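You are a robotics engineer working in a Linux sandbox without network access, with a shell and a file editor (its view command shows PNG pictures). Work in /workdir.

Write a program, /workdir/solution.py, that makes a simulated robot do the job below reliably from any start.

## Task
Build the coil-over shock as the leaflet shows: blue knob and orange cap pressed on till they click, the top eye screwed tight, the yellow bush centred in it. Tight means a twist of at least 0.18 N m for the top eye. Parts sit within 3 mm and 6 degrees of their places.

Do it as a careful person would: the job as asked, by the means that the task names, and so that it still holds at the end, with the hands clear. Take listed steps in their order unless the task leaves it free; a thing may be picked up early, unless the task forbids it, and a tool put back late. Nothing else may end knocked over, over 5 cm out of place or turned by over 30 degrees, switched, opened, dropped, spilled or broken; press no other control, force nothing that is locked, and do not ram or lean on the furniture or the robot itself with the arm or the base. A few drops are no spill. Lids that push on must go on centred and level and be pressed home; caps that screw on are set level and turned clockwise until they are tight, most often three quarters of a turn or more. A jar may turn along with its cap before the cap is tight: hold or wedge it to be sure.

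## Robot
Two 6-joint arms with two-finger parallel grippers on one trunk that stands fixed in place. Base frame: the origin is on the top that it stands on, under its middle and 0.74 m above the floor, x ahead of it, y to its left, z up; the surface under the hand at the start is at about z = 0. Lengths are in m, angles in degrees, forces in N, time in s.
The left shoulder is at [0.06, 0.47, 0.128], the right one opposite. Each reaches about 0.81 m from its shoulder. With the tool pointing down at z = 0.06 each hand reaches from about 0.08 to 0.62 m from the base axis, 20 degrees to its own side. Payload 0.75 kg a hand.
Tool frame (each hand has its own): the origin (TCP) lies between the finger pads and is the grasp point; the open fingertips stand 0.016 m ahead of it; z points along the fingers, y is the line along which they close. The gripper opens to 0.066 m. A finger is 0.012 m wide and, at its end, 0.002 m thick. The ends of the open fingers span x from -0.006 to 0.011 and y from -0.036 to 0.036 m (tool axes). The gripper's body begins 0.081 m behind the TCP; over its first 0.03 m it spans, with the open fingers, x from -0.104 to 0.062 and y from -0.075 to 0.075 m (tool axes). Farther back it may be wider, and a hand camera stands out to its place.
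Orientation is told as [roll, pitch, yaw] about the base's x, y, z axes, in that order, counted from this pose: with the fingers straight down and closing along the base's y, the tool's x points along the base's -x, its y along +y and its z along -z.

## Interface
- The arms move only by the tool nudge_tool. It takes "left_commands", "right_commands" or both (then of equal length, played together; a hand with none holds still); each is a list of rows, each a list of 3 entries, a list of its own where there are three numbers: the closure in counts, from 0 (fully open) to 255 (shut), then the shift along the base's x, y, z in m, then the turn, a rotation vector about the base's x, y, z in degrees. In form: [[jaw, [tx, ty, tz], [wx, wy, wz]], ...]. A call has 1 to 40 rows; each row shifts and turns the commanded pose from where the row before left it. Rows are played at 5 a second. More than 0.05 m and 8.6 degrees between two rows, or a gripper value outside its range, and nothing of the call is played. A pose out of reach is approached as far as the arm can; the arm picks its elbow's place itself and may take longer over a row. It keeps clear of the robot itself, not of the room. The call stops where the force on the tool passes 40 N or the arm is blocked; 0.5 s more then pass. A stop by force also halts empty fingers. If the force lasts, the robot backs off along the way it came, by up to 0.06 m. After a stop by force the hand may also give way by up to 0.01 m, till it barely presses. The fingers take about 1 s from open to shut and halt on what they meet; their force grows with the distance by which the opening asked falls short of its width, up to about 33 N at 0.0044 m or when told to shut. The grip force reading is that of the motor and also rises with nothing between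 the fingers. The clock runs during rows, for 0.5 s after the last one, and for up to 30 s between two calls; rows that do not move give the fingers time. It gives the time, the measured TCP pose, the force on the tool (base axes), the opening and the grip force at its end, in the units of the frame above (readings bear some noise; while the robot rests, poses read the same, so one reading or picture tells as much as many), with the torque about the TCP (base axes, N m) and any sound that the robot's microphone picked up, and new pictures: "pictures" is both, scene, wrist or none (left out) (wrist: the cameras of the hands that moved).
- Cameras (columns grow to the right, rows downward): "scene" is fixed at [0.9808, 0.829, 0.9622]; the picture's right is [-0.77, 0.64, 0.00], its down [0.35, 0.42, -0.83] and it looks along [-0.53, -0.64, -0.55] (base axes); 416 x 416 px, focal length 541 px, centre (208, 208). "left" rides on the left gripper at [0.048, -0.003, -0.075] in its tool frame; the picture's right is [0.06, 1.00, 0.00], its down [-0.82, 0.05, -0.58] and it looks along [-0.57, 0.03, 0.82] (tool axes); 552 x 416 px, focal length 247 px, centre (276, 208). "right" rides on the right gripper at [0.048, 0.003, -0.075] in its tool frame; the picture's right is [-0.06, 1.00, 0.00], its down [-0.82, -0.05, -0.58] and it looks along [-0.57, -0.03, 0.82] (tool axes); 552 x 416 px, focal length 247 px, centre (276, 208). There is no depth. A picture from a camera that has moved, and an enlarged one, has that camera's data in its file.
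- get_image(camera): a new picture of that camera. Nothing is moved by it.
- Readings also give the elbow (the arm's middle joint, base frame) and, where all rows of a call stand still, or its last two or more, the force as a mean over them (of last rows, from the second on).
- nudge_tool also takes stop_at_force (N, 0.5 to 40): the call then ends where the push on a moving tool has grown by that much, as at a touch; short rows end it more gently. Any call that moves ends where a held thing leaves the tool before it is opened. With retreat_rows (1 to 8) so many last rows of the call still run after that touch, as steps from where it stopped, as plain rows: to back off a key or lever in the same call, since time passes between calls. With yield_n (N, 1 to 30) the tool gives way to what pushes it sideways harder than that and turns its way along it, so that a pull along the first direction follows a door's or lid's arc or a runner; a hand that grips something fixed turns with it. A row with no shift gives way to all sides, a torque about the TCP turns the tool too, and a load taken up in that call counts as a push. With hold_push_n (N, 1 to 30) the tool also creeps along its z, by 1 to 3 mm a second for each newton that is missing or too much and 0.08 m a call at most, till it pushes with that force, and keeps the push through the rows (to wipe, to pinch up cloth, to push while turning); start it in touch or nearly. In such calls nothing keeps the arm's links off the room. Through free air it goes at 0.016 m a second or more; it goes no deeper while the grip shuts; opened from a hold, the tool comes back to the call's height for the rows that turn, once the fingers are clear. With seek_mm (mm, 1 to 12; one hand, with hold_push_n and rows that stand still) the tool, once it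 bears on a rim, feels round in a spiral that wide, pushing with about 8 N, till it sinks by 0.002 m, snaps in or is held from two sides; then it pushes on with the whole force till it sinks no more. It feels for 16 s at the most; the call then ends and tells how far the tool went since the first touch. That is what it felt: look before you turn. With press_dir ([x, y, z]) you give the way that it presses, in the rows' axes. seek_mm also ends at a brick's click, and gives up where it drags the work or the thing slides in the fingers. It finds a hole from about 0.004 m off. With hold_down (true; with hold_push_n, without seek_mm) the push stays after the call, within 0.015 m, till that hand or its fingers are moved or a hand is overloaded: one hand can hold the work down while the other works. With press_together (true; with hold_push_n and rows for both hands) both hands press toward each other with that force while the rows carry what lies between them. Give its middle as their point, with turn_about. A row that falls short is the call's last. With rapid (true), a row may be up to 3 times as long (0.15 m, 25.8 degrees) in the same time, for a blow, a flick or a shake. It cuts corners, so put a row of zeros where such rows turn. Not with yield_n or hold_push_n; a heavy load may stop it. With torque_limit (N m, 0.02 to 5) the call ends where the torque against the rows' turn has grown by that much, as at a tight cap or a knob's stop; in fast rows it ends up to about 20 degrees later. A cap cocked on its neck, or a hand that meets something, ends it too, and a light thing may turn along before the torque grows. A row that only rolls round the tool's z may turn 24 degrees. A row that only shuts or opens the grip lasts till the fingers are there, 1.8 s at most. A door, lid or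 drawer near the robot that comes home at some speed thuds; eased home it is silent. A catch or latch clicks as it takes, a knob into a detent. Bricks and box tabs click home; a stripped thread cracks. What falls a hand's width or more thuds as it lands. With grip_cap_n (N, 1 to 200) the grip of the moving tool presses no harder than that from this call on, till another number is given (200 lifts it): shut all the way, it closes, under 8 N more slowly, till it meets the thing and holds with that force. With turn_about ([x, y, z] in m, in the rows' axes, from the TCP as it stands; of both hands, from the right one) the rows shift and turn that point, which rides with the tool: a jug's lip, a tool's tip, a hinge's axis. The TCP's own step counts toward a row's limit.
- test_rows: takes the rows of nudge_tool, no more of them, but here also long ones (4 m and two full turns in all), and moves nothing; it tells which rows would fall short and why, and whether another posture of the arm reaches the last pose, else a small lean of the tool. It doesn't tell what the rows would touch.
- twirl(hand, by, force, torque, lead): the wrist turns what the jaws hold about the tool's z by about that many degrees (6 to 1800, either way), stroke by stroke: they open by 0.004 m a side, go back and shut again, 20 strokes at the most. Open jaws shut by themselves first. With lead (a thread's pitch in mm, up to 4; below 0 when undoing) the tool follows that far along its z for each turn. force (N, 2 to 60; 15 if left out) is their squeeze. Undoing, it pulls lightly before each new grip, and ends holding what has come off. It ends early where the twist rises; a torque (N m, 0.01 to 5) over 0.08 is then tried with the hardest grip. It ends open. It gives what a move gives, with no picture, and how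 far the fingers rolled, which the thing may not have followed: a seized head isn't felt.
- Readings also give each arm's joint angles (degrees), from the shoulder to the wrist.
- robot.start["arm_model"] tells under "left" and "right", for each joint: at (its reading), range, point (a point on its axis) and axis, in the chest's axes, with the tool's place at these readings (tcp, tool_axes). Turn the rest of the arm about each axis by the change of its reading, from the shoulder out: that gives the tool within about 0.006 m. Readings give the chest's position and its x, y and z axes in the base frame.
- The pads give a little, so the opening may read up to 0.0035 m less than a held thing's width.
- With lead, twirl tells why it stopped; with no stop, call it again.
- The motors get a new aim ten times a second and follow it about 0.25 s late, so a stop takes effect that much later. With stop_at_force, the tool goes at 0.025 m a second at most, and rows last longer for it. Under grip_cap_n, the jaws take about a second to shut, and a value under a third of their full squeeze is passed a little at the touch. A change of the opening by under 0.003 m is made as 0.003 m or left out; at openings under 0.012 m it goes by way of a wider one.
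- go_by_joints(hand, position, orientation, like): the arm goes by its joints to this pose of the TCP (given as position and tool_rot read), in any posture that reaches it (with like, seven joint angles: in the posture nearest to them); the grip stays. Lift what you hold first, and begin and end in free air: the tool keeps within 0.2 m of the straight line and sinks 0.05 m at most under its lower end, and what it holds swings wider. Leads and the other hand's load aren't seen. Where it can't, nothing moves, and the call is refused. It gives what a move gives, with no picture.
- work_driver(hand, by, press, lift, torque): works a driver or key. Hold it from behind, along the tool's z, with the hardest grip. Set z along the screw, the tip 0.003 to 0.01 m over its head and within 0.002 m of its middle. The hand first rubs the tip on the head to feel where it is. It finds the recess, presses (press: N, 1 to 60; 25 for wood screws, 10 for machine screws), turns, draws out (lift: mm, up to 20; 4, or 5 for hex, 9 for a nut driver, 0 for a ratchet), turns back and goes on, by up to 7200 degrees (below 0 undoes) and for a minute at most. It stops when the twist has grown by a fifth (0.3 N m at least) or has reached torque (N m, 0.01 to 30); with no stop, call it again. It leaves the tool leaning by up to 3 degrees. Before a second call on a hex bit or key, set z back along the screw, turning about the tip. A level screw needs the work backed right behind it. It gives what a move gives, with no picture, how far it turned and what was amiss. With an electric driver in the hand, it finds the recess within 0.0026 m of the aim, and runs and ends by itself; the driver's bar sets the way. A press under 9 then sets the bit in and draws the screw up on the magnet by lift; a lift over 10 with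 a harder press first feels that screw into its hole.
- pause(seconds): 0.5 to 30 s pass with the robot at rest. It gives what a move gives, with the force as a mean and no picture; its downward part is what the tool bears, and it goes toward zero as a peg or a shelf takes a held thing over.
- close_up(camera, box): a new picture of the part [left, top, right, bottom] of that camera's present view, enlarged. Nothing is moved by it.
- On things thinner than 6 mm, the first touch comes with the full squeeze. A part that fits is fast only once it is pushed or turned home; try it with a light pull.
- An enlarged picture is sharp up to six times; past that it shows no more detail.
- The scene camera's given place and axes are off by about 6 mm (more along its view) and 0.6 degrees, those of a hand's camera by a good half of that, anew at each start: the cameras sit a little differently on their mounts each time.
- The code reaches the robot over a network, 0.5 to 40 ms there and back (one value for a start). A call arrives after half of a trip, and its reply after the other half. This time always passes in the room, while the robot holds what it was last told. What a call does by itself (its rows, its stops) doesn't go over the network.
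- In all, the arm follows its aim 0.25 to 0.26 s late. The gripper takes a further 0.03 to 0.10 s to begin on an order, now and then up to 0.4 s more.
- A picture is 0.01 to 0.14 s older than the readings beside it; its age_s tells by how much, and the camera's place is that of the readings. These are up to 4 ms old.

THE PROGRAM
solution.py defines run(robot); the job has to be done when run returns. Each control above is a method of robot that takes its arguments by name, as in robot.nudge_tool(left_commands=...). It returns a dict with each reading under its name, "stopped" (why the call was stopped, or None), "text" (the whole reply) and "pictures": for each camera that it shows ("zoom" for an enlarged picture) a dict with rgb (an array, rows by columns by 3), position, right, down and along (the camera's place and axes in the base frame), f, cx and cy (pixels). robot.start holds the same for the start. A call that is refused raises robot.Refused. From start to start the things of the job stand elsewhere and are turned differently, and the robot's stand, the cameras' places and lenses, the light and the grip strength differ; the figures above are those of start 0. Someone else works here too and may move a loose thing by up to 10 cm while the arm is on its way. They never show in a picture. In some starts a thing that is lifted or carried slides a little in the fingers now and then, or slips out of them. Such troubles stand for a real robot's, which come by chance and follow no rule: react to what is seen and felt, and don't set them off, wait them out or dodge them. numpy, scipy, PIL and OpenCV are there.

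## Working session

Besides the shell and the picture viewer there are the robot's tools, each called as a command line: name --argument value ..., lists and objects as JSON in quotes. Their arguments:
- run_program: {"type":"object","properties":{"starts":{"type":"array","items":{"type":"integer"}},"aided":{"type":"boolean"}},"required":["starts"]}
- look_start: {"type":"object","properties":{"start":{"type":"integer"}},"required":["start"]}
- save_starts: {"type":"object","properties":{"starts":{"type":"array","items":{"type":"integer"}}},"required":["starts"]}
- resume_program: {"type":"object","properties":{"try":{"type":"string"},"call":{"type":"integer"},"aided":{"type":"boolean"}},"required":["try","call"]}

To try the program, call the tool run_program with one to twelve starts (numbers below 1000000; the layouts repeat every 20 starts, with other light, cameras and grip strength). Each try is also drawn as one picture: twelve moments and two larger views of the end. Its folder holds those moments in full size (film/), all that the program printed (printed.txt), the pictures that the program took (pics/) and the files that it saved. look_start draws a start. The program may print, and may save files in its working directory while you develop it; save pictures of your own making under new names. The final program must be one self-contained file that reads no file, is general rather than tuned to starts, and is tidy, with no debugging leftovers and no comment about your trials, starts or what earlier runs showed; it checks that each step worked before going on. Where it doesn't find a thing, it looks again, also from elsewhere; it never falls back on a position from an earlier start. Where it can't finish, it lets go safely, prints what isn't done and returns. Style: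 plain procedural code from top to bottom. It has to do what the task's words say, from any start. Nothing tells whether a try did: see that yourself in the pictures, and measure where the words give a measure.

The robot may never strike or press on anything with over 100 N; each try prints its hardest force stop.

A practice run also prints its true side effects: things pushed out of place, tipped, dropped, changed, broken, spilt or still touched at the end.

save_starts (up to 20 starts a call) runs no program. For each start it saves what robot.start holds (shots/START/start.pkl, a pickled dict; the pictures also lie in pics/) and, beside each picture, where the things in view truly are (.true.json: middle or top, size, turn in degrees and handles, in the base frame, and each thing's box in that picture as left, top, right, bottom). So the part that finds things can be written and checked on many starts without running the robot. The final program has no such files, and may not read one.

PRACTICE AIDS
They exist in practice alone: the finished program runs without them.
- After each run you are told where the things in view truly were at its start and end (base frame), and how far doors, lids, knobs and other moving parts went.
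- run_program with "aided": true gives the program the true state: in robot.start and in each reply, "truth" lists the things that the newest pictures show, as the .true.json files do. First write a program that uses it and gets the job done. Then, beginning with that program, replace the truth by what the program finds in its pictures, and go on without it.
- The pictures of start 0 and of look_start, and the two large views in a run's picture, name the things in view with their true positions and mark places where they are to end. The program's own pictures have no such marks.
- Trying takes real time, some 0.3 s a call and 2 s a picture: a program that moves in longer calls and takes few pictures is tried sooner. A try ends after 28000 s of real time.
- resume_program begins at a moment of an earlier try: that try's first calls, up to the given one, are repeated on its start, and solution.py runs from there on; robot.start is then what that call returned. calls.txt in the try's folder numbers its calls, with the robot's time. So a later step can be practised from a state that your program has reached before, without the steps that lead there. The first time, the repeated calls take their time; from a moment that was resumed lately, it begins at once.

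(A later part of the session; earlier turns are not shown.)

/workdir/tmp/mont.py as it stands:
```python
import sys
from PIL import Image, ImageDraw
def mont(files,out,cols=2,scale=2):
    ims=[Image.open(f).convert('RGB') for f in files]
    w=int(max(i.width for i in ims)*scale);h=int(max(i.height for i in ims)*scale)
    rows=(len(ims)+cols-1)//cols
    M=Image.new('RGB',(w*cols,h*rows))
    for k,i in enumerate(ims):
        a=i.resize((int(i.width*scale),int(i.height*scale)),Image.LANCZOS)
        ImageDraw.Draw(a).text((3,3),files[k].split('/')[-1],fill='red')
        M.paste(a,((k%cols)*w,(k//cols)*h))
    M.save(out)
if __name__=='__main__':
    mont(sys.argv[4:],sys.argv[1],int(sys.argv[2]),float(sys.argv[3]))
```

View /workdir/tmp/a.png

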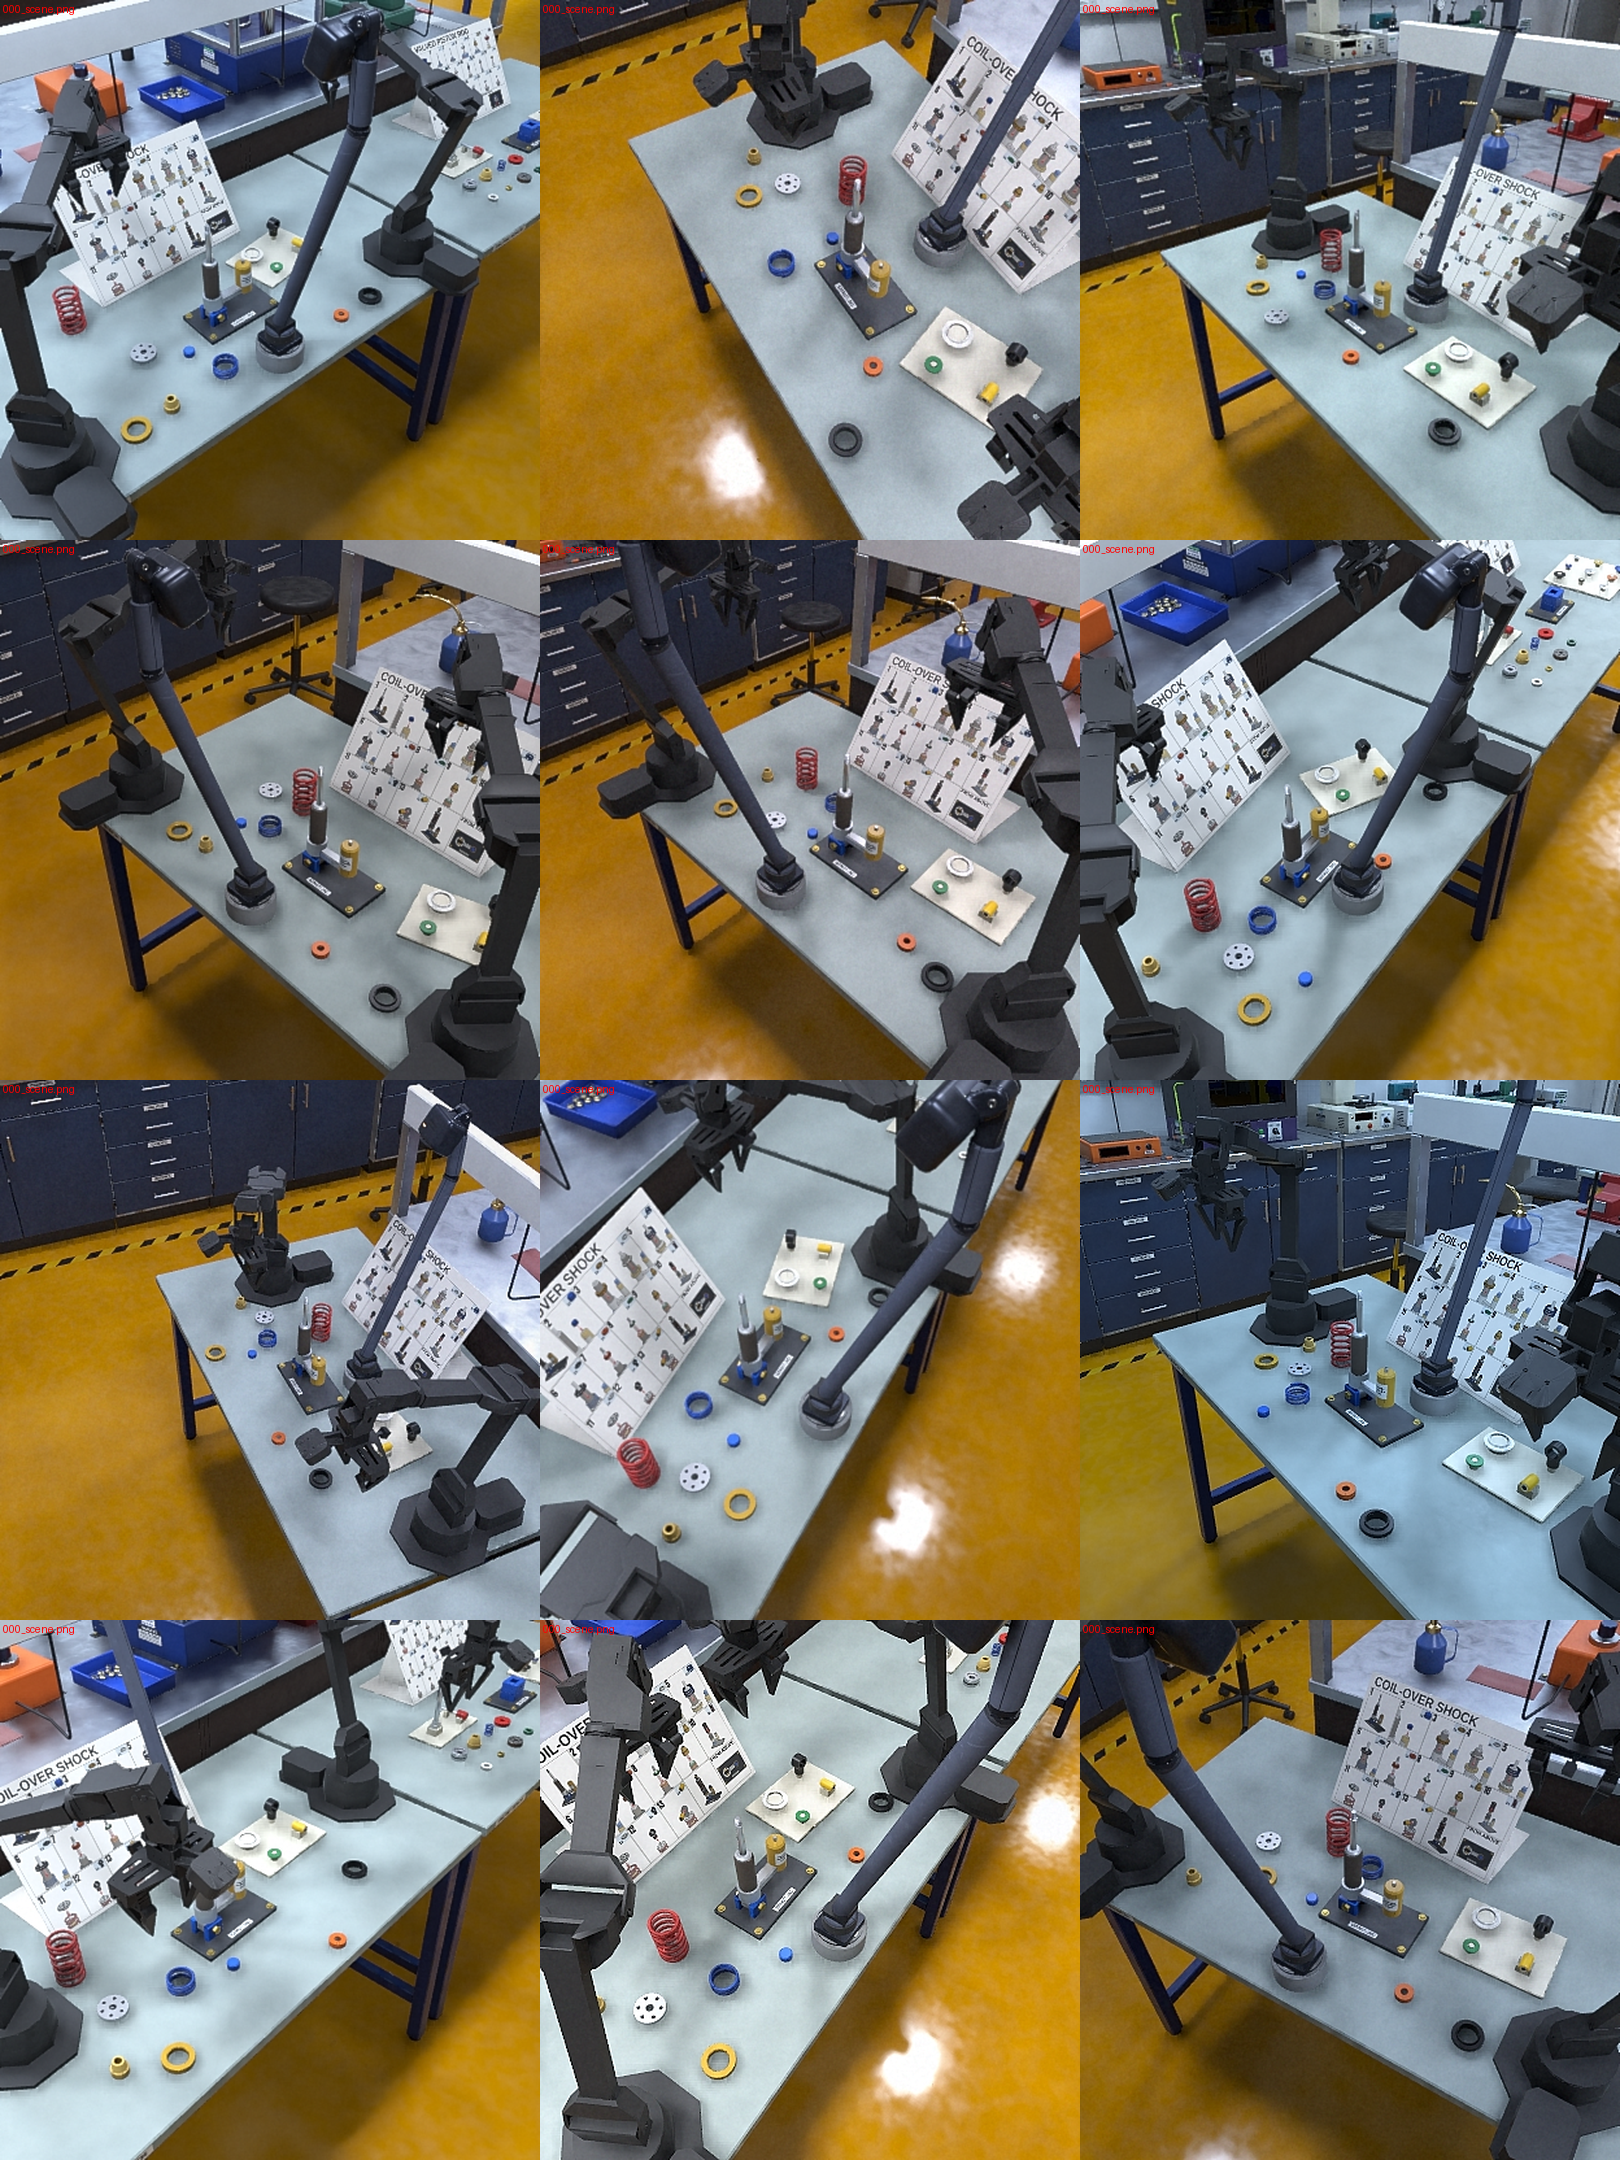

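```bash
cd /workdir; cat > solution.py <<'E'
import numpy as np, os, sys, pickle
def run(robot):
    P=robot.start['pictures']['scene']
    def proj(X):
        d=np.array(X)-P['position']; z=d@P['along']
        return P['cx']+P['f']*(d@P['right'])/z, P['cy']+P['f']*(d@P['down'])/z
    for t in robot.start['truth']:
        u,v=proj(t['centre']); h=24 if t['name']!='main spring' else 30
        r=robot.close_up(camera='scene',box=[u-h,v-h,u+h,v+h]); print(t['name'],r['text'])
    for u,v,h in ((213,180,26),(213,215,26),(220,240,26),(222,240,40)):
        r=robot.close_up(camera='scene',box=[u-h,v-h,u+h,v+h]); print(r['text'])
E
```

```text
(no output)
```

run_program --starts '[10]' --aided true

```text
start 10: the program ran to its end; ended at 0 s after 16 calls; force stops 0; side effects: none; picture: runs/005_start10/film.png
truly, at the start (base frame, m): preload ring middle [0.255, -0.313, 0.006], turned 120.0 degrees; thrust seat middle [0.072, 0.159, 0.027], turned 93.0 degrees; helper spring middle [0.141, -0.196, 0.014], turned 124.0 degrees; spring coupler middle [0.233, 0.272, 0.009], turned 73.0 degrees; travel packer middle [0.148, 0.163, 0.025], turned 93.0 degrees; bump cone middle [0.192, -0.404, 0.015], turned 76.0 degrees; main spring middle [0.053, -0.286, 0.051], turned 54.0 degrees; top perch middle [0.283, -0.181, 0.007], turned 87.0 degrees; eye bush middle [0.132, 0.262, 0.032], turned 93.0 degrees; body cap middle [0.237, 0.025, 0.006], turned 117.0 degrees; top eye middle [0.052, 0.258, 0.046], turned 93.0 degrees; adjuster knob middle [0.141, -0.297, 0.008], turned 75.0 degrees
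truly, at the end (base frame, m): preload ring middle [0.255, -0.313, 0.006], turned 120.0 degrees; thrust seat middle [0.072, 0.159, 0.027], turned 93.0 degrees; helper spring middle [0.141, -0.196, 0.014], turned 124.0 degrees; spring coupler middle [0.233, 0.272, 0.009], turned 73.0 degrees; travel packer middle [0.148, 0.163, 0.025], turned 93.0 degrees; bump cone middle [0.192, -0.404, 0.015], turned 76.0 degrees; main spring middle [0.053, -0.286, 0.051], turned 54.0 degrees; top perch middle [0.283, -0.181, 0.007], turned 87.0 degrees; eye bush middle [0.132, 0.262, 0.032], turned 93.0 degrees; body cap middle [0.237, 0.025, 0.006], turned 117.0 degrees; top eye middle [0.052, 0.258, 0.046], turned 93.0 degrees; adjuster knob middle [0.141, -0.297, 0.008], turned 75.0 degrees
preload ring 8.67 times; it has an f, cx and cy of its own
thrust seat 8.67 times; it has an f, cx and cy of its own
helper spring 8.67 times; it has an f, cx and cy of its own
spring coupler 8.67 times; it has an f, cx and cy of its own
travel packer 8.67 times; it has an f, cx and cy of its own
bump cone 8.67 times; it has an f, cx and cy of its own
main spring 6.93 times; it has an f, cx and cy of its own
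top perch 8.67 times; it has an f, cx and cy of its own
eye bush 8.67 times; it has an f, cx and cy of its own
body cap 8.67 times; it has an f, cx and cy of its own
top eye 8.67 times; it has an f, cx and cy of its own
adjuster knob 8.67 times; it has an f, cx and cy of its own
8.00 times; it has an f, cx and cy of its own
8.00 times; it has an f, cx and cy of its own
8.00 times; it has an f, cx and cy of its own
5.20 times; it has an f, cx and cy of its own
```

```bash
cd /workdir; python3 tmp/mont.py tmp/a.png 4 1 runs/005_start10/pics/*zoom.png
```

```text
(no output)
```

View /workdir/tmp/a.png

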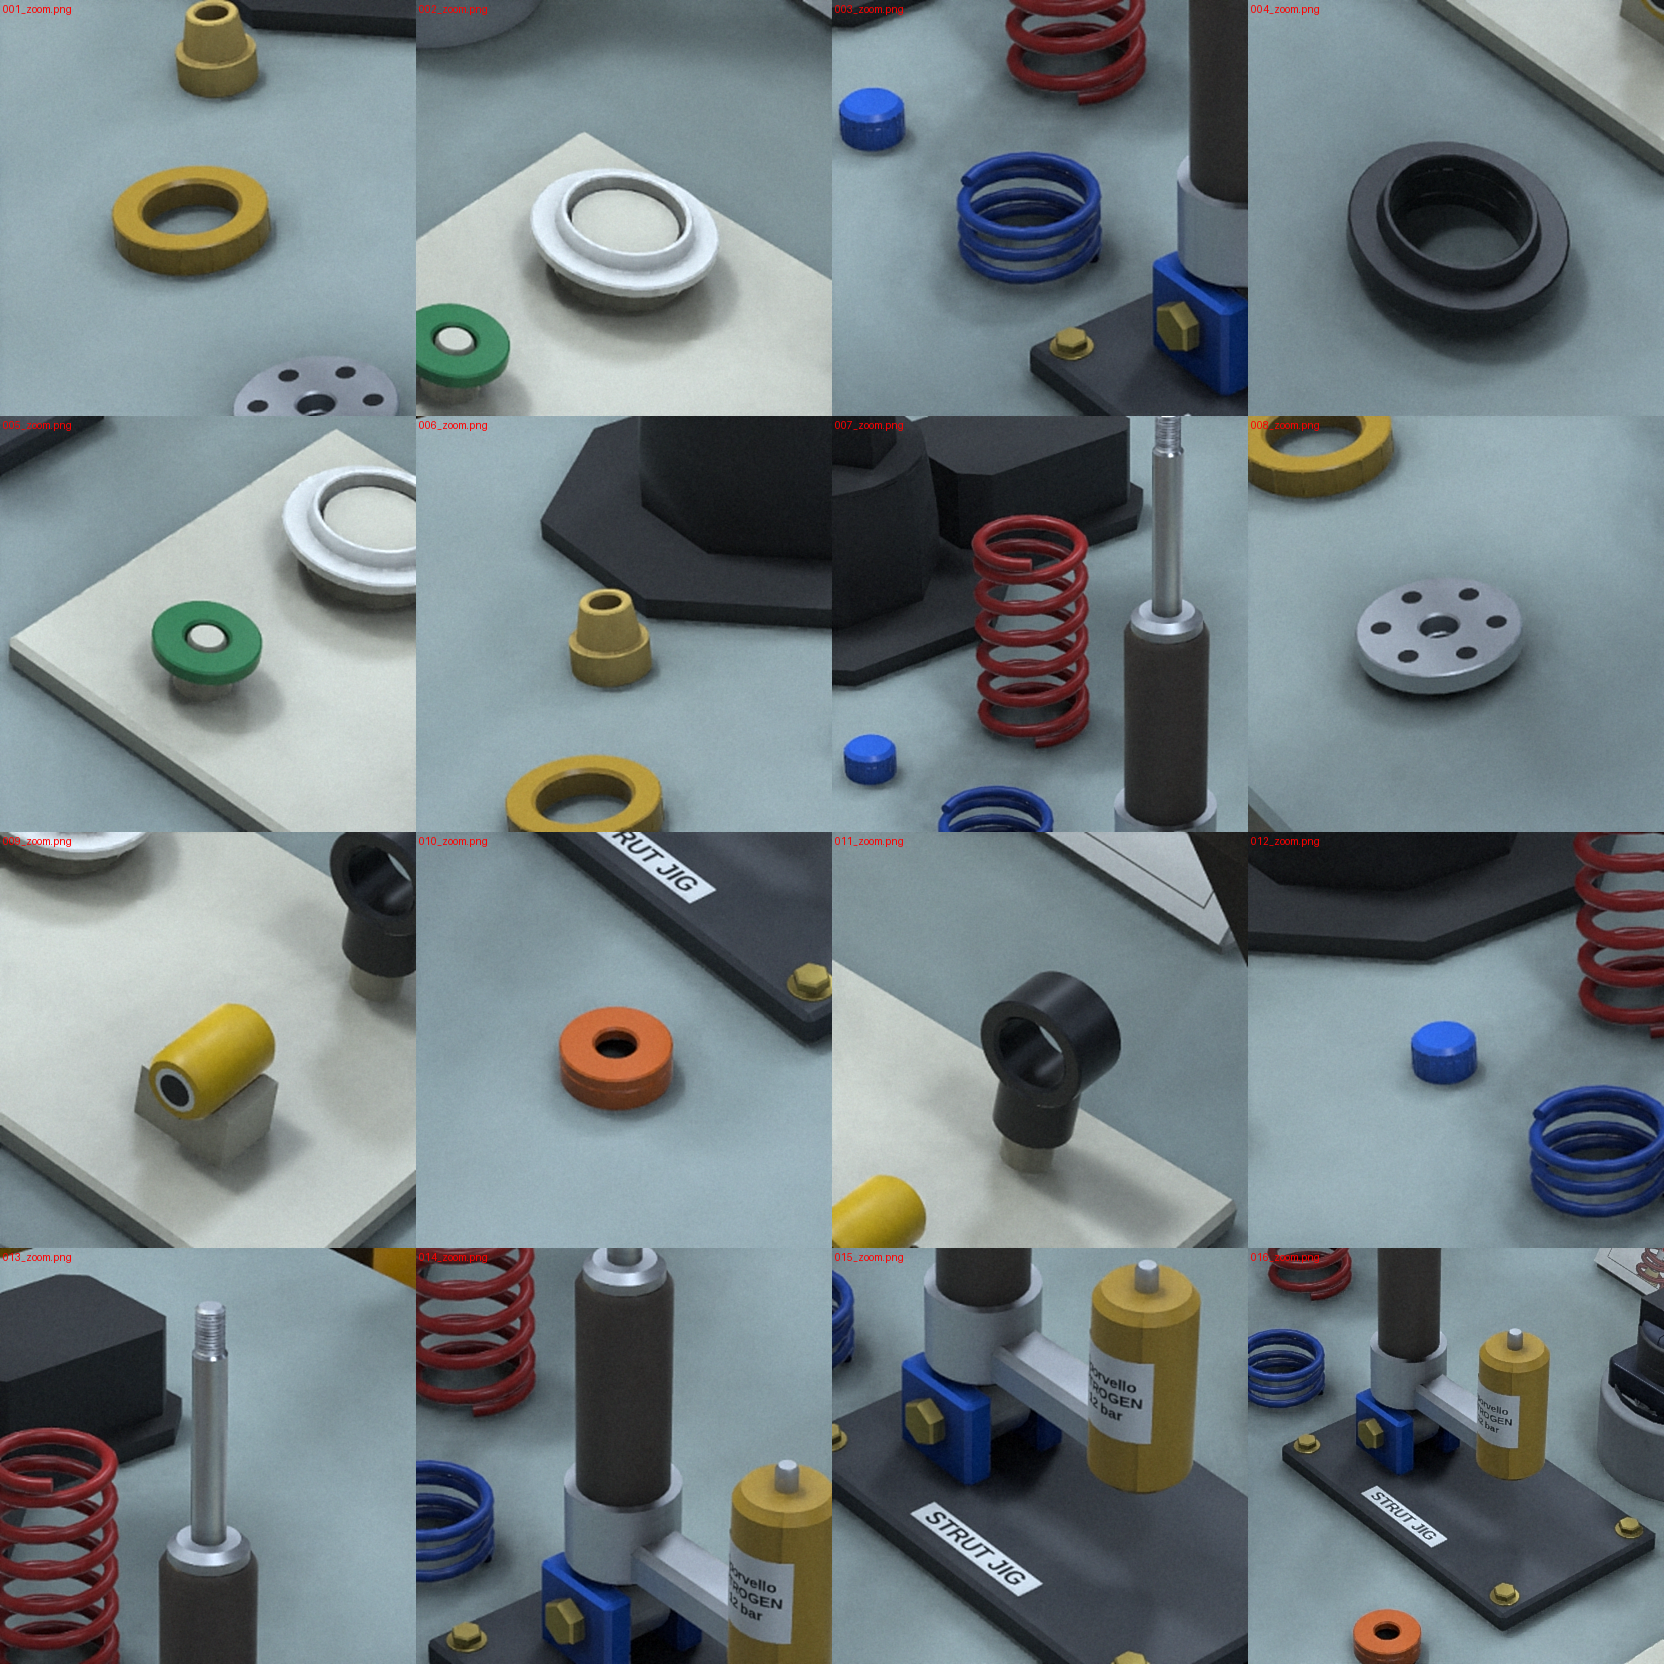

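```bash
cd /workdir; cat > dv.py <<'E'
import numpy as np, json, pickle
from PIL import Image
np.set_printoptions(precision=4,suppress=True,linewidth=160)
def load(p):
    p=p.replace('.png','').replace('.json','')
    c=json.load(open(p+'.json'))
    for k in ('position','right','down','along'): c[k]=np.array(c[k])
    c['rgb']=np.array(Image.open(p+'.png').convert('RGB'))
    return c
def ray(c,u,v):
    d=c['along']+c['right']*(u-c['cx'])/c['f']+c['down']*(v-c['cy'])/c['f']
    return d
def onz(c,u,v,z):
    d=ray(c,u,v); return c['position']+d*(z-c['position'][2])/d[2]
def proj(c,X):
    d=np.array(X)-c['position']; z=d@c['along']
    return np.stack([c['cx']+c['f']*(d@c['right'])/z, c['cy']+c['f']*(d@c['down'])/z],-1)
def onvert(c,u,v,xy):
    d=ray(c,u,v); t=(np.array(xy)-c['position'][:2])@d[:2]/(d[:2]@d[:2]); return c['position']+d*t
E
python3 -c "
from dv import *
R='runs/005_start10/pics/'
c=load(R+'016_zoom')
B=[onz(c,*p,0.013) for p in ((57,192),(382,278),(257,344))]
print(B,np.linalg.norm(B[0]-B[2]),np.linalg.norm(B[1]-B[2]))
mid=(B[0]+B[1])/2; ax=(B[2]-B[0]); ax/=np.linalg.norm(ax); print(mid,ax)
for q in ((35,200),(258,372),(406,293)): p=onz(c,*q,0.009)-mid; print('corner',p@ax,np.cross(ax,p)[2])
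def onplane(c,u,v):
    n=np.cross(ax,[0,0,1]); d=ray(c,u,v); return c['position']+d*((mid-c['position'])@n)/(d@n)
for nm,f,u,v in (('tip','013',211,59),('shoulder','013',210,104),('bodytop','013',208,292),('collar','014',207,243),('stem top','015',315,19),('res top','015',315,37),('res bot','015',308,213)):
    cc=load(R+f+'_zoom'); p=onplane(cc,u,v); print(nm,p,(p-mid)@ax, 'mm/px',1000*((p-cc['position'])@cc['along'])/cc['f'])
"

```

```text
[array([ 0.1797, -0.1263,  0.013 ]), array([0.0902, 0.0451, 0.013 ]), array([0.1788, 0.0448, 0.013 ])] 0.17117681240239527 0.08859455076829606
[ 0.1349 -0.0406  0.013 ] [-0.0051  1.      0.    ]
corner -0.09205847519749606 -0.05544064624863003
corner 0.09845361921176694 -0.05518385992021692
corner 0.09970097693627172 0.04899645070089452
tip [ 0.1352 -0.0882  0.2579] -0.04763047672696385 mm/px 0.32841587176949194
shoulder [ 0.1352 -0.0886  0.2415] -0.04796906835849422 mm/px 0.33118373615673286
bodytop [ 0.1352 -0.0889  0.1704] -0.04827140627086907 mm/px 0.342939123869436
collar [ 0.1352 -0.0884  0.0762] -0.047851653343650234 mm/px 0.358336003837897
stem top [ 0.1347 -0.003   0.129 ] 0.037594533878133864 mm/px 0.33163531972565535
res top [ 0.1347 -0.0027  0.1221] 0.03794169057348108 mm/px 0.3327014308517404
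res bot [ 0.1347 -0.0027  0.0499] 0.037942142779592555 mm/px 0.34456846116934603
```

```bash
cd /workdir; cat > kin.py <<'E'
import numpy as np
from scipy.spatial.transform import Rotation as Rot
np.set_printoptions(precision=4,suppress=True,linewidth=170)
SH={'left':np.array([0.06,0.47,0.128]),'right':np.array([0.06,-0.47,0.128])}
R0=np.diag([-1.,1,-1])
def rv(v): return Rot.from_rotvec(np.radians(v)).as_matrix()
def toolR(rpy): return Rot.from_euler('xyz',rpy,degrees=True).as_matrix()@R0
def azim(h,p): return np.degrees(np.arctan2(p[1]-SH[h][1],p[0]-SH[h][0]))
def planar(h,p,tilt,roll=0):
    return rv([0,0,azim(h,p)])@rv([0,-tilt,0])@R0@rv([0,0,roll])
def tiltroll(h,p,R):
    M=rv([0,0,-azim(h,p)])@R
    tilt=np.degrees(np.arctan2(M[0,2],-M[2,2]))
    N=(rv([0,-tilt,0])@R0).T@M
    return tilt,np.degrees(np.arctan2(N[1,0],N[0,0])),np.degrees(np.arcsin(M[1,2]))
class Arm:
    def __init__(s,robot,h):
        s.r=robot;s.h=h;s.last=robot.start
        s.p=np.array(robot.start[h+'_position']);s.R=toolR(robot.start[h+'_tool_rot']);s.jaw=0
        s.t,s.ro,_=tiltroll(h,s.p,s.R)
    def go(s,p,tilt=None,roll=None,jaw=None,step=0.025,n=None,hold=0,**kw):
        p=np.array(p,float);tilt=s.t if tilt is None else tilt; roll=s.ro if roll is None else roll
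        if jaw is not None: s.jaw=jaw
        if n is None: n=int(max(1,np.ceil(max(np.linalg.norm(p-s.p)/step,(abs(tilt-s.t)+abs(roll-s.ro)+abs(azim(s.h,p)-azim(s.h,s.p)))/6))))
        rows=[];p0,t0,r0=s.p.copy(),s.t,s.ro
        for i in range(1,n+1):
            a=i/n;q=p0+(p-p0)*a;R=planar(s.h,q,t0+(tilt-t0)*a,r0+(roll-r0)*a)
            rows.append([s.jaw,(q-s.p).tolist(),Rot.from_matrix(R@s.R.T).as_rotvec(degrees=True).tolist()]);s.p=q;s.R=R
        s.t,s.ro=tilt,roll
        rows+=[[s.jaw,[0,0,0],[0,0,0]]]*hold
        for i in range(0,len(rows),40): s.last=s.r.nudge_tool(**{s.h+'_commands':rows[i:i+40]},**kw)
        s.show();return s.last
    def show(s):
        r=s.last;h=s.h;p=np.array(r[h+'_position']);R=toolR(r[h+'_tool_rot'])
        print('t%.1f cmd'%r['time_s'],s.p,'%.1f %.1f'%(s.t,s.ro),'err mm',np.round((p-s.p)*1000,1),'tilt/roll/out',np.round(tiltroll(h,p,R),1),'F',r[h+'_ft_force'],'q',r[h+'_joint angles'],'w',r[h+'_width'],r['stopped'] or '')
E
cat > solution.py <<'E'
import sys,time; sys.path.insert(0,'/workdir')
from kin import *
def run(robot):
    A=Arm(robot,'right'); t0=time.time()
    print(A.t,A.ro)
    r=A.go(A.p,hold=2); print(r['text'])
    A.go(A.p,hold=2)
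    post=np.array([0.135,-0.088,0]); u=post-SH['right'];u[2]=0;u/=np.linalg.norm(u)
    A.go(post-u*0.05+[0,0,0.33],55,0)
    A.go(post-u*0.05+[0,0,0.27],55,0)
    A.go(A.p,hold=3)
    robot.get_image(camera='right'); robot.get_image(camera='scene')
    P=robot.start['pictures']['scene']
    d=A.p-u*0.06+[0,0,0.04]-P['position']; z=d@P['along']; uu,vv=P['cx']+P['f']*(d@P['right'])/z, P['cy']+P['f']*(d@P['down'])/z
    robot.close_up(camera='scene',box=[uu-55,vv-55,uu+55,vv+55])
    for ax in range(3):
        for sgn in (1,-1):
            for k in range(4):
                d=np.zeros(3);d[ax]=sgn*0.002
                A.go(A.p+d)
    print(time.time()-t0)
    A.go(post-u*0.05+[0,0,0.20],55,0)
    robot.get_image(camera='right')
    A.go(A.p,jaw=255,hold=5)
    robot.get_image(camera='right')
    print(time.time()-t0)
E
```

```text
(no output)
```

run_program --starts '[10]'

```text
start 10: the program ran to its end; ended at 31 s after 36 calls; force stops 0; side effects: none; picture: runs/006_start10/film.png
truly, at the start (base frame, m): preload ring middle [0.255, -0.313, 0.006], turned 120.0 degrees; thrust seat middle [0.072, 0.159, 0.027], turned 93.0 degrees; helper spring middle [0.141, -0.196, 0.014], turned 124.0 degrees; spring coupler middle [0.233, 0.272, 0.009], turned 73.0 degrees; travel packer middle [0.148, 0.163, 0.025], turned 93.0 degrees; bump cone middle [0.192, -0.404, 0.015], turned 76.0 degrees; main spring middle [0.053, -0.286, 0.051], turned 54.0 degrees; top perch middle [0.283, -0.181, 0.007], turned 87.0 degrees; eye bush middle [0.132, 0.262, 0.032], turned 93.0 degrees; body cap middle [0.237, 0.025, 0.006], turned 117.0 degrees; top eye middle [0.052, 0.258, 0.046], turned 93.0 degrees; adjuster knob middle [0.141, -0.297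, 0.008], turned 75.0 degrees
truly, at the end (base frame, m): preload ring middle [0.255, -0.313, 0.006], turned 120.0 degrees; thrust seat middle [0.072, 0.159, 0.027], turned 93.0 degrees; helper spring middle [0.141, -0.196, 0.014], turned 124.0 degrees; spring coupler middle [0.233, 0.272, 0.009], turned 73.0 degrees; travel packer middle [0.148, 0.163, 0.025], turned 93.0 degrees; bump cone middle [0.192, -0.404, 0.015], turned 76.0 degrees; main spring middle [0.053, -0.286, 0.051], turned 54.0 degrees; top perch middle [0.283, -0.181, 0.007], turned 87.0 degrees; eye bush middle [0.132, 0.262, 0.032], turned 93.0 degrees; body cap middle [0.237, 0.025, 0.006], turned 117.0 degrees; top eye middle [0.052, 0.258, 0.046], turned 93.0 degrees; adjuster knob middle [0.141, -0.297, 0.008], turned 75.0 degrees; leaflet middle [-0.185, 0.032, 0.133], turned 86.0 degrees; spring board middle [0.099, 0.211, 0.014], turned 93.0 degrees
, -33.8, 0.0, 128.9, 0.7, 30.7, -0.7] w 0.066 
t19.2 cmd [ 0.1254 -0.1311  0.27  ] 55.0 0.0 err mm [-0.1 -1.2 -3. ] tilt/roll/out [54.3  0.1  0.1] F [-0.4, -1.3, -0.7] q [78.8, -33.7, 0.0, 128.8, 0.7, 30.6, -0.7] w 0.066 
t19.9 cmd [ 0.1254 -0.1331  0.27  ] 55.0 0.0 err mm [-0.3  0.9 -2.9] tilt/roll/out [54.3  0.1  0.1] F [1.2, 2.2, 0.4] q [78.8, -33.7, 0.0, 128.8, 0.8, 30.6, -0.8] w 0.066 
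t20.6 cmd [ 0.1254 -0.1351  0.27  ] 55.0 0.0 err mm [-0.3  2.8 -3. ] tilt/roll/out [54.3  0.1  0.1] F [0.0, 5.1, 0.4] q [78.8, -33.7, 0.0, 128.8, 0.8, 30.6, -0.8] w 0.066 
t21.3 cmd [ 0.1254 -0.1371  0.27  ] 55.0 0.0 err mm [ 0.   3.3 -1. ] tilt/roll/out [54.5 -0.1  0.4] F [-0.3, 7.3, 2.3] q [78.6, -34.1, 0.0, 128.9, 1.3, 30.8, -1.5] w 0.066 
t22.1 cmd [ 0.1254 -0.1371  0.272 ] 55.0 0.0 err mm [-0.3  2.7 -3.9] tilt/roll/out [54.2 -0.1  0.3] F [-1.6, 3.9, 0.0] q [78.6, -34.2, 0.0, 128.9, 1.3, 31.1, -1.5] w 0.066 
t22.8 cmd [ 0.1254 -0.1371  0.274 ] 55.0 0.0 err mm [-0.2  1.3 -6.4] tilt/roll/out [53.9 -0.   0.3] F [1.7, 3.2, -3.2] q [78.6, -34.3, 0.0, 128.9, 1.1, 31.6, -1.2] w 0.066 
t23.5 cmd [ 0.1254 -0.1371  0.276 ] 55.0 0.0 err mm [-0.2  0.6 -8.6] tilt/roll/out [53.6 -0.   0.3] F [1.4, 1.1, -4.9] q [78.6, -34.3, 0.0, 128.8, 1.1, 32.0, -1.1] w 0.066 
t24.2 cmd [ 0.1254 -0.1371  0.278 ] 55.0 0.0 err mm [-0.3  0.8 -8.4] tilt/roll/out [53.6 -0.   0.3] F [0.1, 1.6, -5.8] q [78.6, -34.3, 0.0, 128.4, 1.1, 32.4, -1.1] w 0.066 
t24.9 cmd [ 0.1254 -0.1371  0.276 ] 55.0 0.0 err mm [-0.3  0.9 -6. ] tilt/roll/out [53.7 -0.1  0.4] F [-0.9, 2.9, -1.9] q [78.5, -34.3, 0.0, 128.3, 1.4, 32.4, -1.6] w 0.066 
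t25.6 cmd [ 0.1254 -0.1371  0.274 ] 55.0 0.0 err mm [-0.3  1.4 -3.1] tilt/roll/out [54.  -0.1  0.4] F [-0.1, 4.6, 2.5] q [78.5, -34.4, 0.0, 128.3, 1.4, 32.1, -1.7] w 0.066 
t26.3 cmd [ 0.1254 -0.1371  0.272 ] 55.0 0.0 err mm [-0.2  1.5 -1.6] tilt/roll/out [54.1 -0.1  0.4] F [1.1, 5.8, 4.5] q [78.5, -34.4, 0.0, 128.5, 1.4, 31.7, -1.7] w 0.066 
t27.0 cmd [ 0.1254 -0.1371  0.27  ] 55.0 0.0 err mm [ 0.2  1.4 -1.1] tilt/roll/out [54.2 -0.2  0.4] F [0.4, 4.5, 3.7] q [78.5, -34.4, 0.0, 128.9, 1.4, 31.4, -1.7] w 0.066 
18.28311800956726
t28.1 cmd [ 0.1254 -0.1371  0.2   ] 55.0 0.0 err mm [0.4 0.2 6.1] tilt/roll/out [55.2 -0.1  0.2] F [0.6, 0.4, 4.3] q [78.6, -32.2, 0.0, 140.4, 1.5, 16.6, -1.7] w 0.066 
t30.7 cmd [ 0.1254 -0.1371  0.2   ] 55.0 0.0 err mm [-1.4  0.2  3.8] tilt/roll/out [55.3 -0.1  0.4] F [-1.8, -1.0, 1.5] q [78.7, -32.2, 0.0, 140.8, 3.0, 16.1, -3.2] w 0.0 
21.168219566345215
```

```bash
cd /workdir; head -48 runs/006_start10/printed.txt | cut -c1-200; ls runs/006_start10/pics; python3 tmp/mont.py tmp/a.png 2 1.5 runs/006_start10/pics/0[0-9][1-9]*{right,zoom}.png runs/006_start10/pics/0[1-9]0*right.png 2>&1 | tail -1
```

```text
-0.49992465960764737 35.88438139042224
t1.1 cmd [ 0.2803 -0.3112  0.3357] -0.5 35.9 err mm [-0.1 -0.1  0. ] tilt/roll/out [-0.4 35.9  0.1] F [-0.3, 1.0, 1.4] q [35.7, -12.9, 0.0, 83.1, 0.2, 110.3, 35.8] w 0.066 
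time_s: 1.1
left_position: [0.3003, 0.4701, 0.3324]
left_tool_rot: [0.0, 0.3, -0.1]
left_ft_force: [-0.1, 0.7, -0.4]
left_mean force: [0.08, 0.66, 0.11]
left_ft_torque: [-0.05, 0.0, -0.01]
left_width: 0.066
left_gripper_force: 0.0
left_joint angles: [0.0, -18.9, 0.0, 89.3, 0.0, 110.1, -0.2]
left_elbow: [0.0188, 0.47, 0.4313]
right_position: [0.2802, -0.3113, 0.3357]
right_tool_rot: [-0.2, 0.4, -0.1]
right_ft_force: [-0.3, 1.0, 1.4]
right_mean force: [-0.19, 0.98, 0.86]
right_ft_torque: [-0.13, 0.04, -0.05]
right_width: 0.066
right_gripper_force: 0.1
right_joint angles: [35.7, -12.9, 0.0, 83.1, 0.2, 110.3, 35.8]
right_elbow: [0.0531, -0.4749, 0.434]
right joints allow a turn about the tool's z of: [140.0, -210.0]
chest position: [0.0001, -0.0, 0.128]
chest axes: [[1.0, 0.0, 0.0], [0.0, 1.0, 0.0], [0.0, 0.0, 1.0]]
t2.2 cmd [ 0.2803 -0.3112  0.3357] -0.5 35.9 err mm [-0.1 -0.1  0. ] tilt/roll/out [-0.4 35.9  0.1] F [-0.3, 0.5, 2.2] q [35.7, -12.9, 0.0, 83.1, 0.2, 110.3, 35.8] w 0.066 
t7.4 cmd [ 0.1254 -0.1371  0.33  ] 55.0 0.0 err mm [ 1.6  2.2 -0.9] tilt/roll/out [54.2  0.1  0.4] F [0.8, 4.0, 5.2] q [78.1, -33.9, 0.0, 117.1, 1.4, 42.7, -1.3] w 0.066 
t8.5 cmd [ 0.1254 -0.1371  0.27  ] 55.0 0.0 err mm [ 1.1  1.7 -1. ] tilt/roll/out [54.   0.1  0.6] F [0.9, 4.5, 4.1] q [78.1, -34.2, 0.0, 128.7, 2.2, 31.6, -2.2] w 0.066 
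t9.8 cmd [ 0.1254 -0.1371  0.27  ] 55.0 0.0 err mm [ 1.   1.2 -2. ] tilt/roll/out [54.   0.2  0.6] F [1.0, 5.6, 2.9] q [78.1, -34.3, 0.0, 128.9, 2.2, 31.5, -2.2] w 0.066 
t10.5 cmd [ 0.1274 -0.1371  0.27  ] 55.0 0.0 err mm [-0.8  1.4 -2.1] tilt/roll/out [54.2 -0.1  0.5] F [-0.5, 5.6, 4.4] q [78.1, -34.3, 0.0, 129.0, 2.0, 31.2, -2.2] w 0.066 
t11.2 cmd [ 0.1294 -0.1371  0.27  ] 55.0 0.0 err mm [-0.8  1.4 -1.8] tilt/roll/out [54.4 -0.3  0.5] F [0.5, 4.4, 2.3] q [77.9, -34.3, 0.0, 129.0, 1.7, 31.0, -2.2] w 0.066 
t12.0 cmd [ 0.1314 -0.1371  0.27  ] 55.0 0.0 err mm [-0.3  0.7 -1.8] tilt/roll/out [54.4  0.1  0.6] F [2.0, 2.8, 1.3] q [77.3, -34.3, 0.0, 129.1, 2.2, 30.9, -2.2] w 0.066 
t12.8 cmd [ 0.1334 -0.1371  0.27  ] 55.0 0.0 err mm [-0.4  0.5 -1.8] tilt/roll/out [54.4  0.   0.5] F [1.2, 0.9, 0.4] q [77.1, -34.3, 0.0, 129.1, 1.8, 30.9, -1.9] w 0.066 
t13.5 cmd [ 0.1314 -0.1371  0.27  ] 55.0 0.0 err mm [ 1.5  0.5 -1.8] tilt/roll/out [54.4 -0.1  0.5] F [0.6, 3.3, 0.4] q [77.2, -34.3, 0.0, 129.1, 1.5, 30.9, -1.7] w 0.066 
t14.2 cmd [ 0.1294 -0.1371  0.27  ] 55.0 0.0 err mm [ 1.3  1.1 -1.8] tilt/roll/out [54.4 -0.   0.3] F [1.5, 2.6, -0.3] q [77.7, -34.3, 0.0, 129.1, 1.3, 30.9, -1.4] w 0.066 
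t14.9 cmd [ 0.1274 -0.1371  0.27  ] 55.0 0.0 err mm [ 1.3  1.5 -2. ] tilt/roll/out [54.4 -0.   0.3] F [2.1, 4.6, 0.4] q [78.0, -34.3, 0.0, 129.1, 1.3, 30.9, -1.4] w 0.066 
t15.6 cmd [ 0.1254 -0.1371  0.27  ] 55.0 0.0 err mm [ 0.9  1.5 -2.2] tilt/roll/out [54.3 -0.1  0.3] F [1.3, 4.2, -1.0] q [78.4, -34.4, 0.0, 129.1, 1.3, 31.0, -1.4] w 0.066 
t16.3 cmd [ 0.1254 -0.1351  0.27  ] 55.0 0.0 err mm [ 0.7 -0.5 -2.1] tilt/roll/out [54.3 -0.   0.4] F [0.5, -0.3, -2.1] q [78.5, -34.4, 0.0, 129.1, 1.2, 31.0, -1.3] w 0.066 
t17.1 cmd [ 0.1254 -0.1331  0.27  ] 55.0 0.0 err mm [ 0.1 -2.4 -2. ] tilt/roll/out [54.3  0.   0.3] F [0.8, -2.2, -2.5] q [78.6, -34.4, 0.0, 129.1, 1.0, 31.0, -1.1] w 0.066 
t17.8 cmd [ 0.1254 -0.1311  0.27  ] 55.0 0.0 err mm [-0.1 -3.4 -2.3] tilt/roll/out [54.4  0.1  0.1] F [0.6, -4.6, -3.1] q [78.7, -34.2, 0.0, 129.1, 0.8, 30.8, -0.8] w 0.066 
t18.5 cmd [ 0.1254 -0.1291  0.27  ] 55.0 0.0 err mm [-0.1 -3.6 -3.2] tilt/roll/out [54.2  0.1  0.1] F [-0.2, -5.4, -3.5] q [78.8, -33.8, 0.0, 128.9, 0.7, 30.7, -0.7] w 0.066 
t19.2 cmd [ 0.1254 -0.1311  0.27  ] 55.0 0.0 err mm [-0.1 -1.2 -3. ] tilt/roll/out [54.3  0.1  0.1] F [-0.4, -1.3, -0.7] q [78.8, -33.7, 0.0, 128.8, 0.7, 30.6, -0.7] w 0.066 
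t19.9 cmd [ 0.1254 -0.1331  0.27  ] 55.0 0.0 err mm [-0.3  0.9 -2.9] tilt/roll/out [54.3  0.1  0.1] F [1.2, 2.2, 0.4] q [78.8, -33.7, 0.0, 128.8, 0.8, 30.6, -0.8] w 0.066 
t20.6 cmd [ 0.1254 -0.1351  0.27  ] 55.0 0.0 err mm [-0.3  2.8 -3. ] tilt/roll/out [54.3  0.1  0.1] F [0.0, 5.1, 0.4] q [78.8, -33.7, 0.0, 128.8, 0.8, 30.6, -0.8] w 0.066 
t21.3 cmd [ 0.1254 -0.1371  0.27  ] 55.0 0.0 err mm [ 0.   3.3 -1. ] tilt/roll/out [54.5 -0.1  0.4] F [-0.3, 7.3, 2.3] q [78.6, -34.1, 0.0, 128.9, 1.3, 30.8, -1.5] w 0.066 
t22.1 cmd [ 0.1254 -0.1371  0.272 ] 55.0 0.0 err mm [-0.3  2.7 -3.9] tilt/roll/out [54.2 -0.1  0.3] F [-1.6, 3.9, 0.0] q [78.6, -34.2, 0.0, 128.9, 1.3, 31.1, -1.5] w 0.066 
t22.8 cmd [ 0.1254 -0.1371  0.274 ] 55.0 0.0 err mm [-0.2  1.3 -6.4] tilt/roll/out [53.9 -0.   0.3] F [1.7, 3.2, -3.2] q [78.6, -34.3, 0.0, 128.9, 1.1, 31.6, -1.2] w 0.066 
t23.5 cmd [ 0.1254 -0.1371  0.276 ] 55.0 0.0 err mm [-0.2  0.6 -8.6] tilt/roll/out [53.6 -0.   0.3] F [1.4, 1.1, -4.9] q [78.6, -34.3, 0.0, 128.8, 1.1, 32.0, -1.1] w 0.066 
t24.2 cmd [ 0.1254 -0.1371  0.278 ] 55.0 0.0 err mm [-0.3  0.8 -8.4] tilt/roll/out [53.6 -0.   0.3] F [0.1, 1.6, -5.8] q [78.6, -34.3, 0.0, 128.4, 1.1, 32.4, -1.1] w 0.066 
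000_left.json
000_left.png
000_right.json
000_right.png
000_scene.json
000_scene.png
007_right.json
007_right.png
008_scene.json
008_scene.png
009_zoom.json
009_zoom.png
038_right.json
038_right.png
040_right.json
040_right.png
```

```bash
cd /workdir; P=runs/006_start10/pics; python3 tmp/mont.py tmp/a.png 2 1.5 $P/007_right.png $P/009_zoom.png $P/038_right.png $P/040_right.png; cat $P/038_right.json
```

```text
{"position": [0.1053, -0.2227, 0.2087], "right": [-0.9737, 0.2225, 0.0493], "down": [0.0469, -0.0163, 0.9987], "along": [0.223, 0.9748, 0.0055], "f": 247.2, "cx": 276.0, "cy": 208.0, "age_s": 0.09}
```

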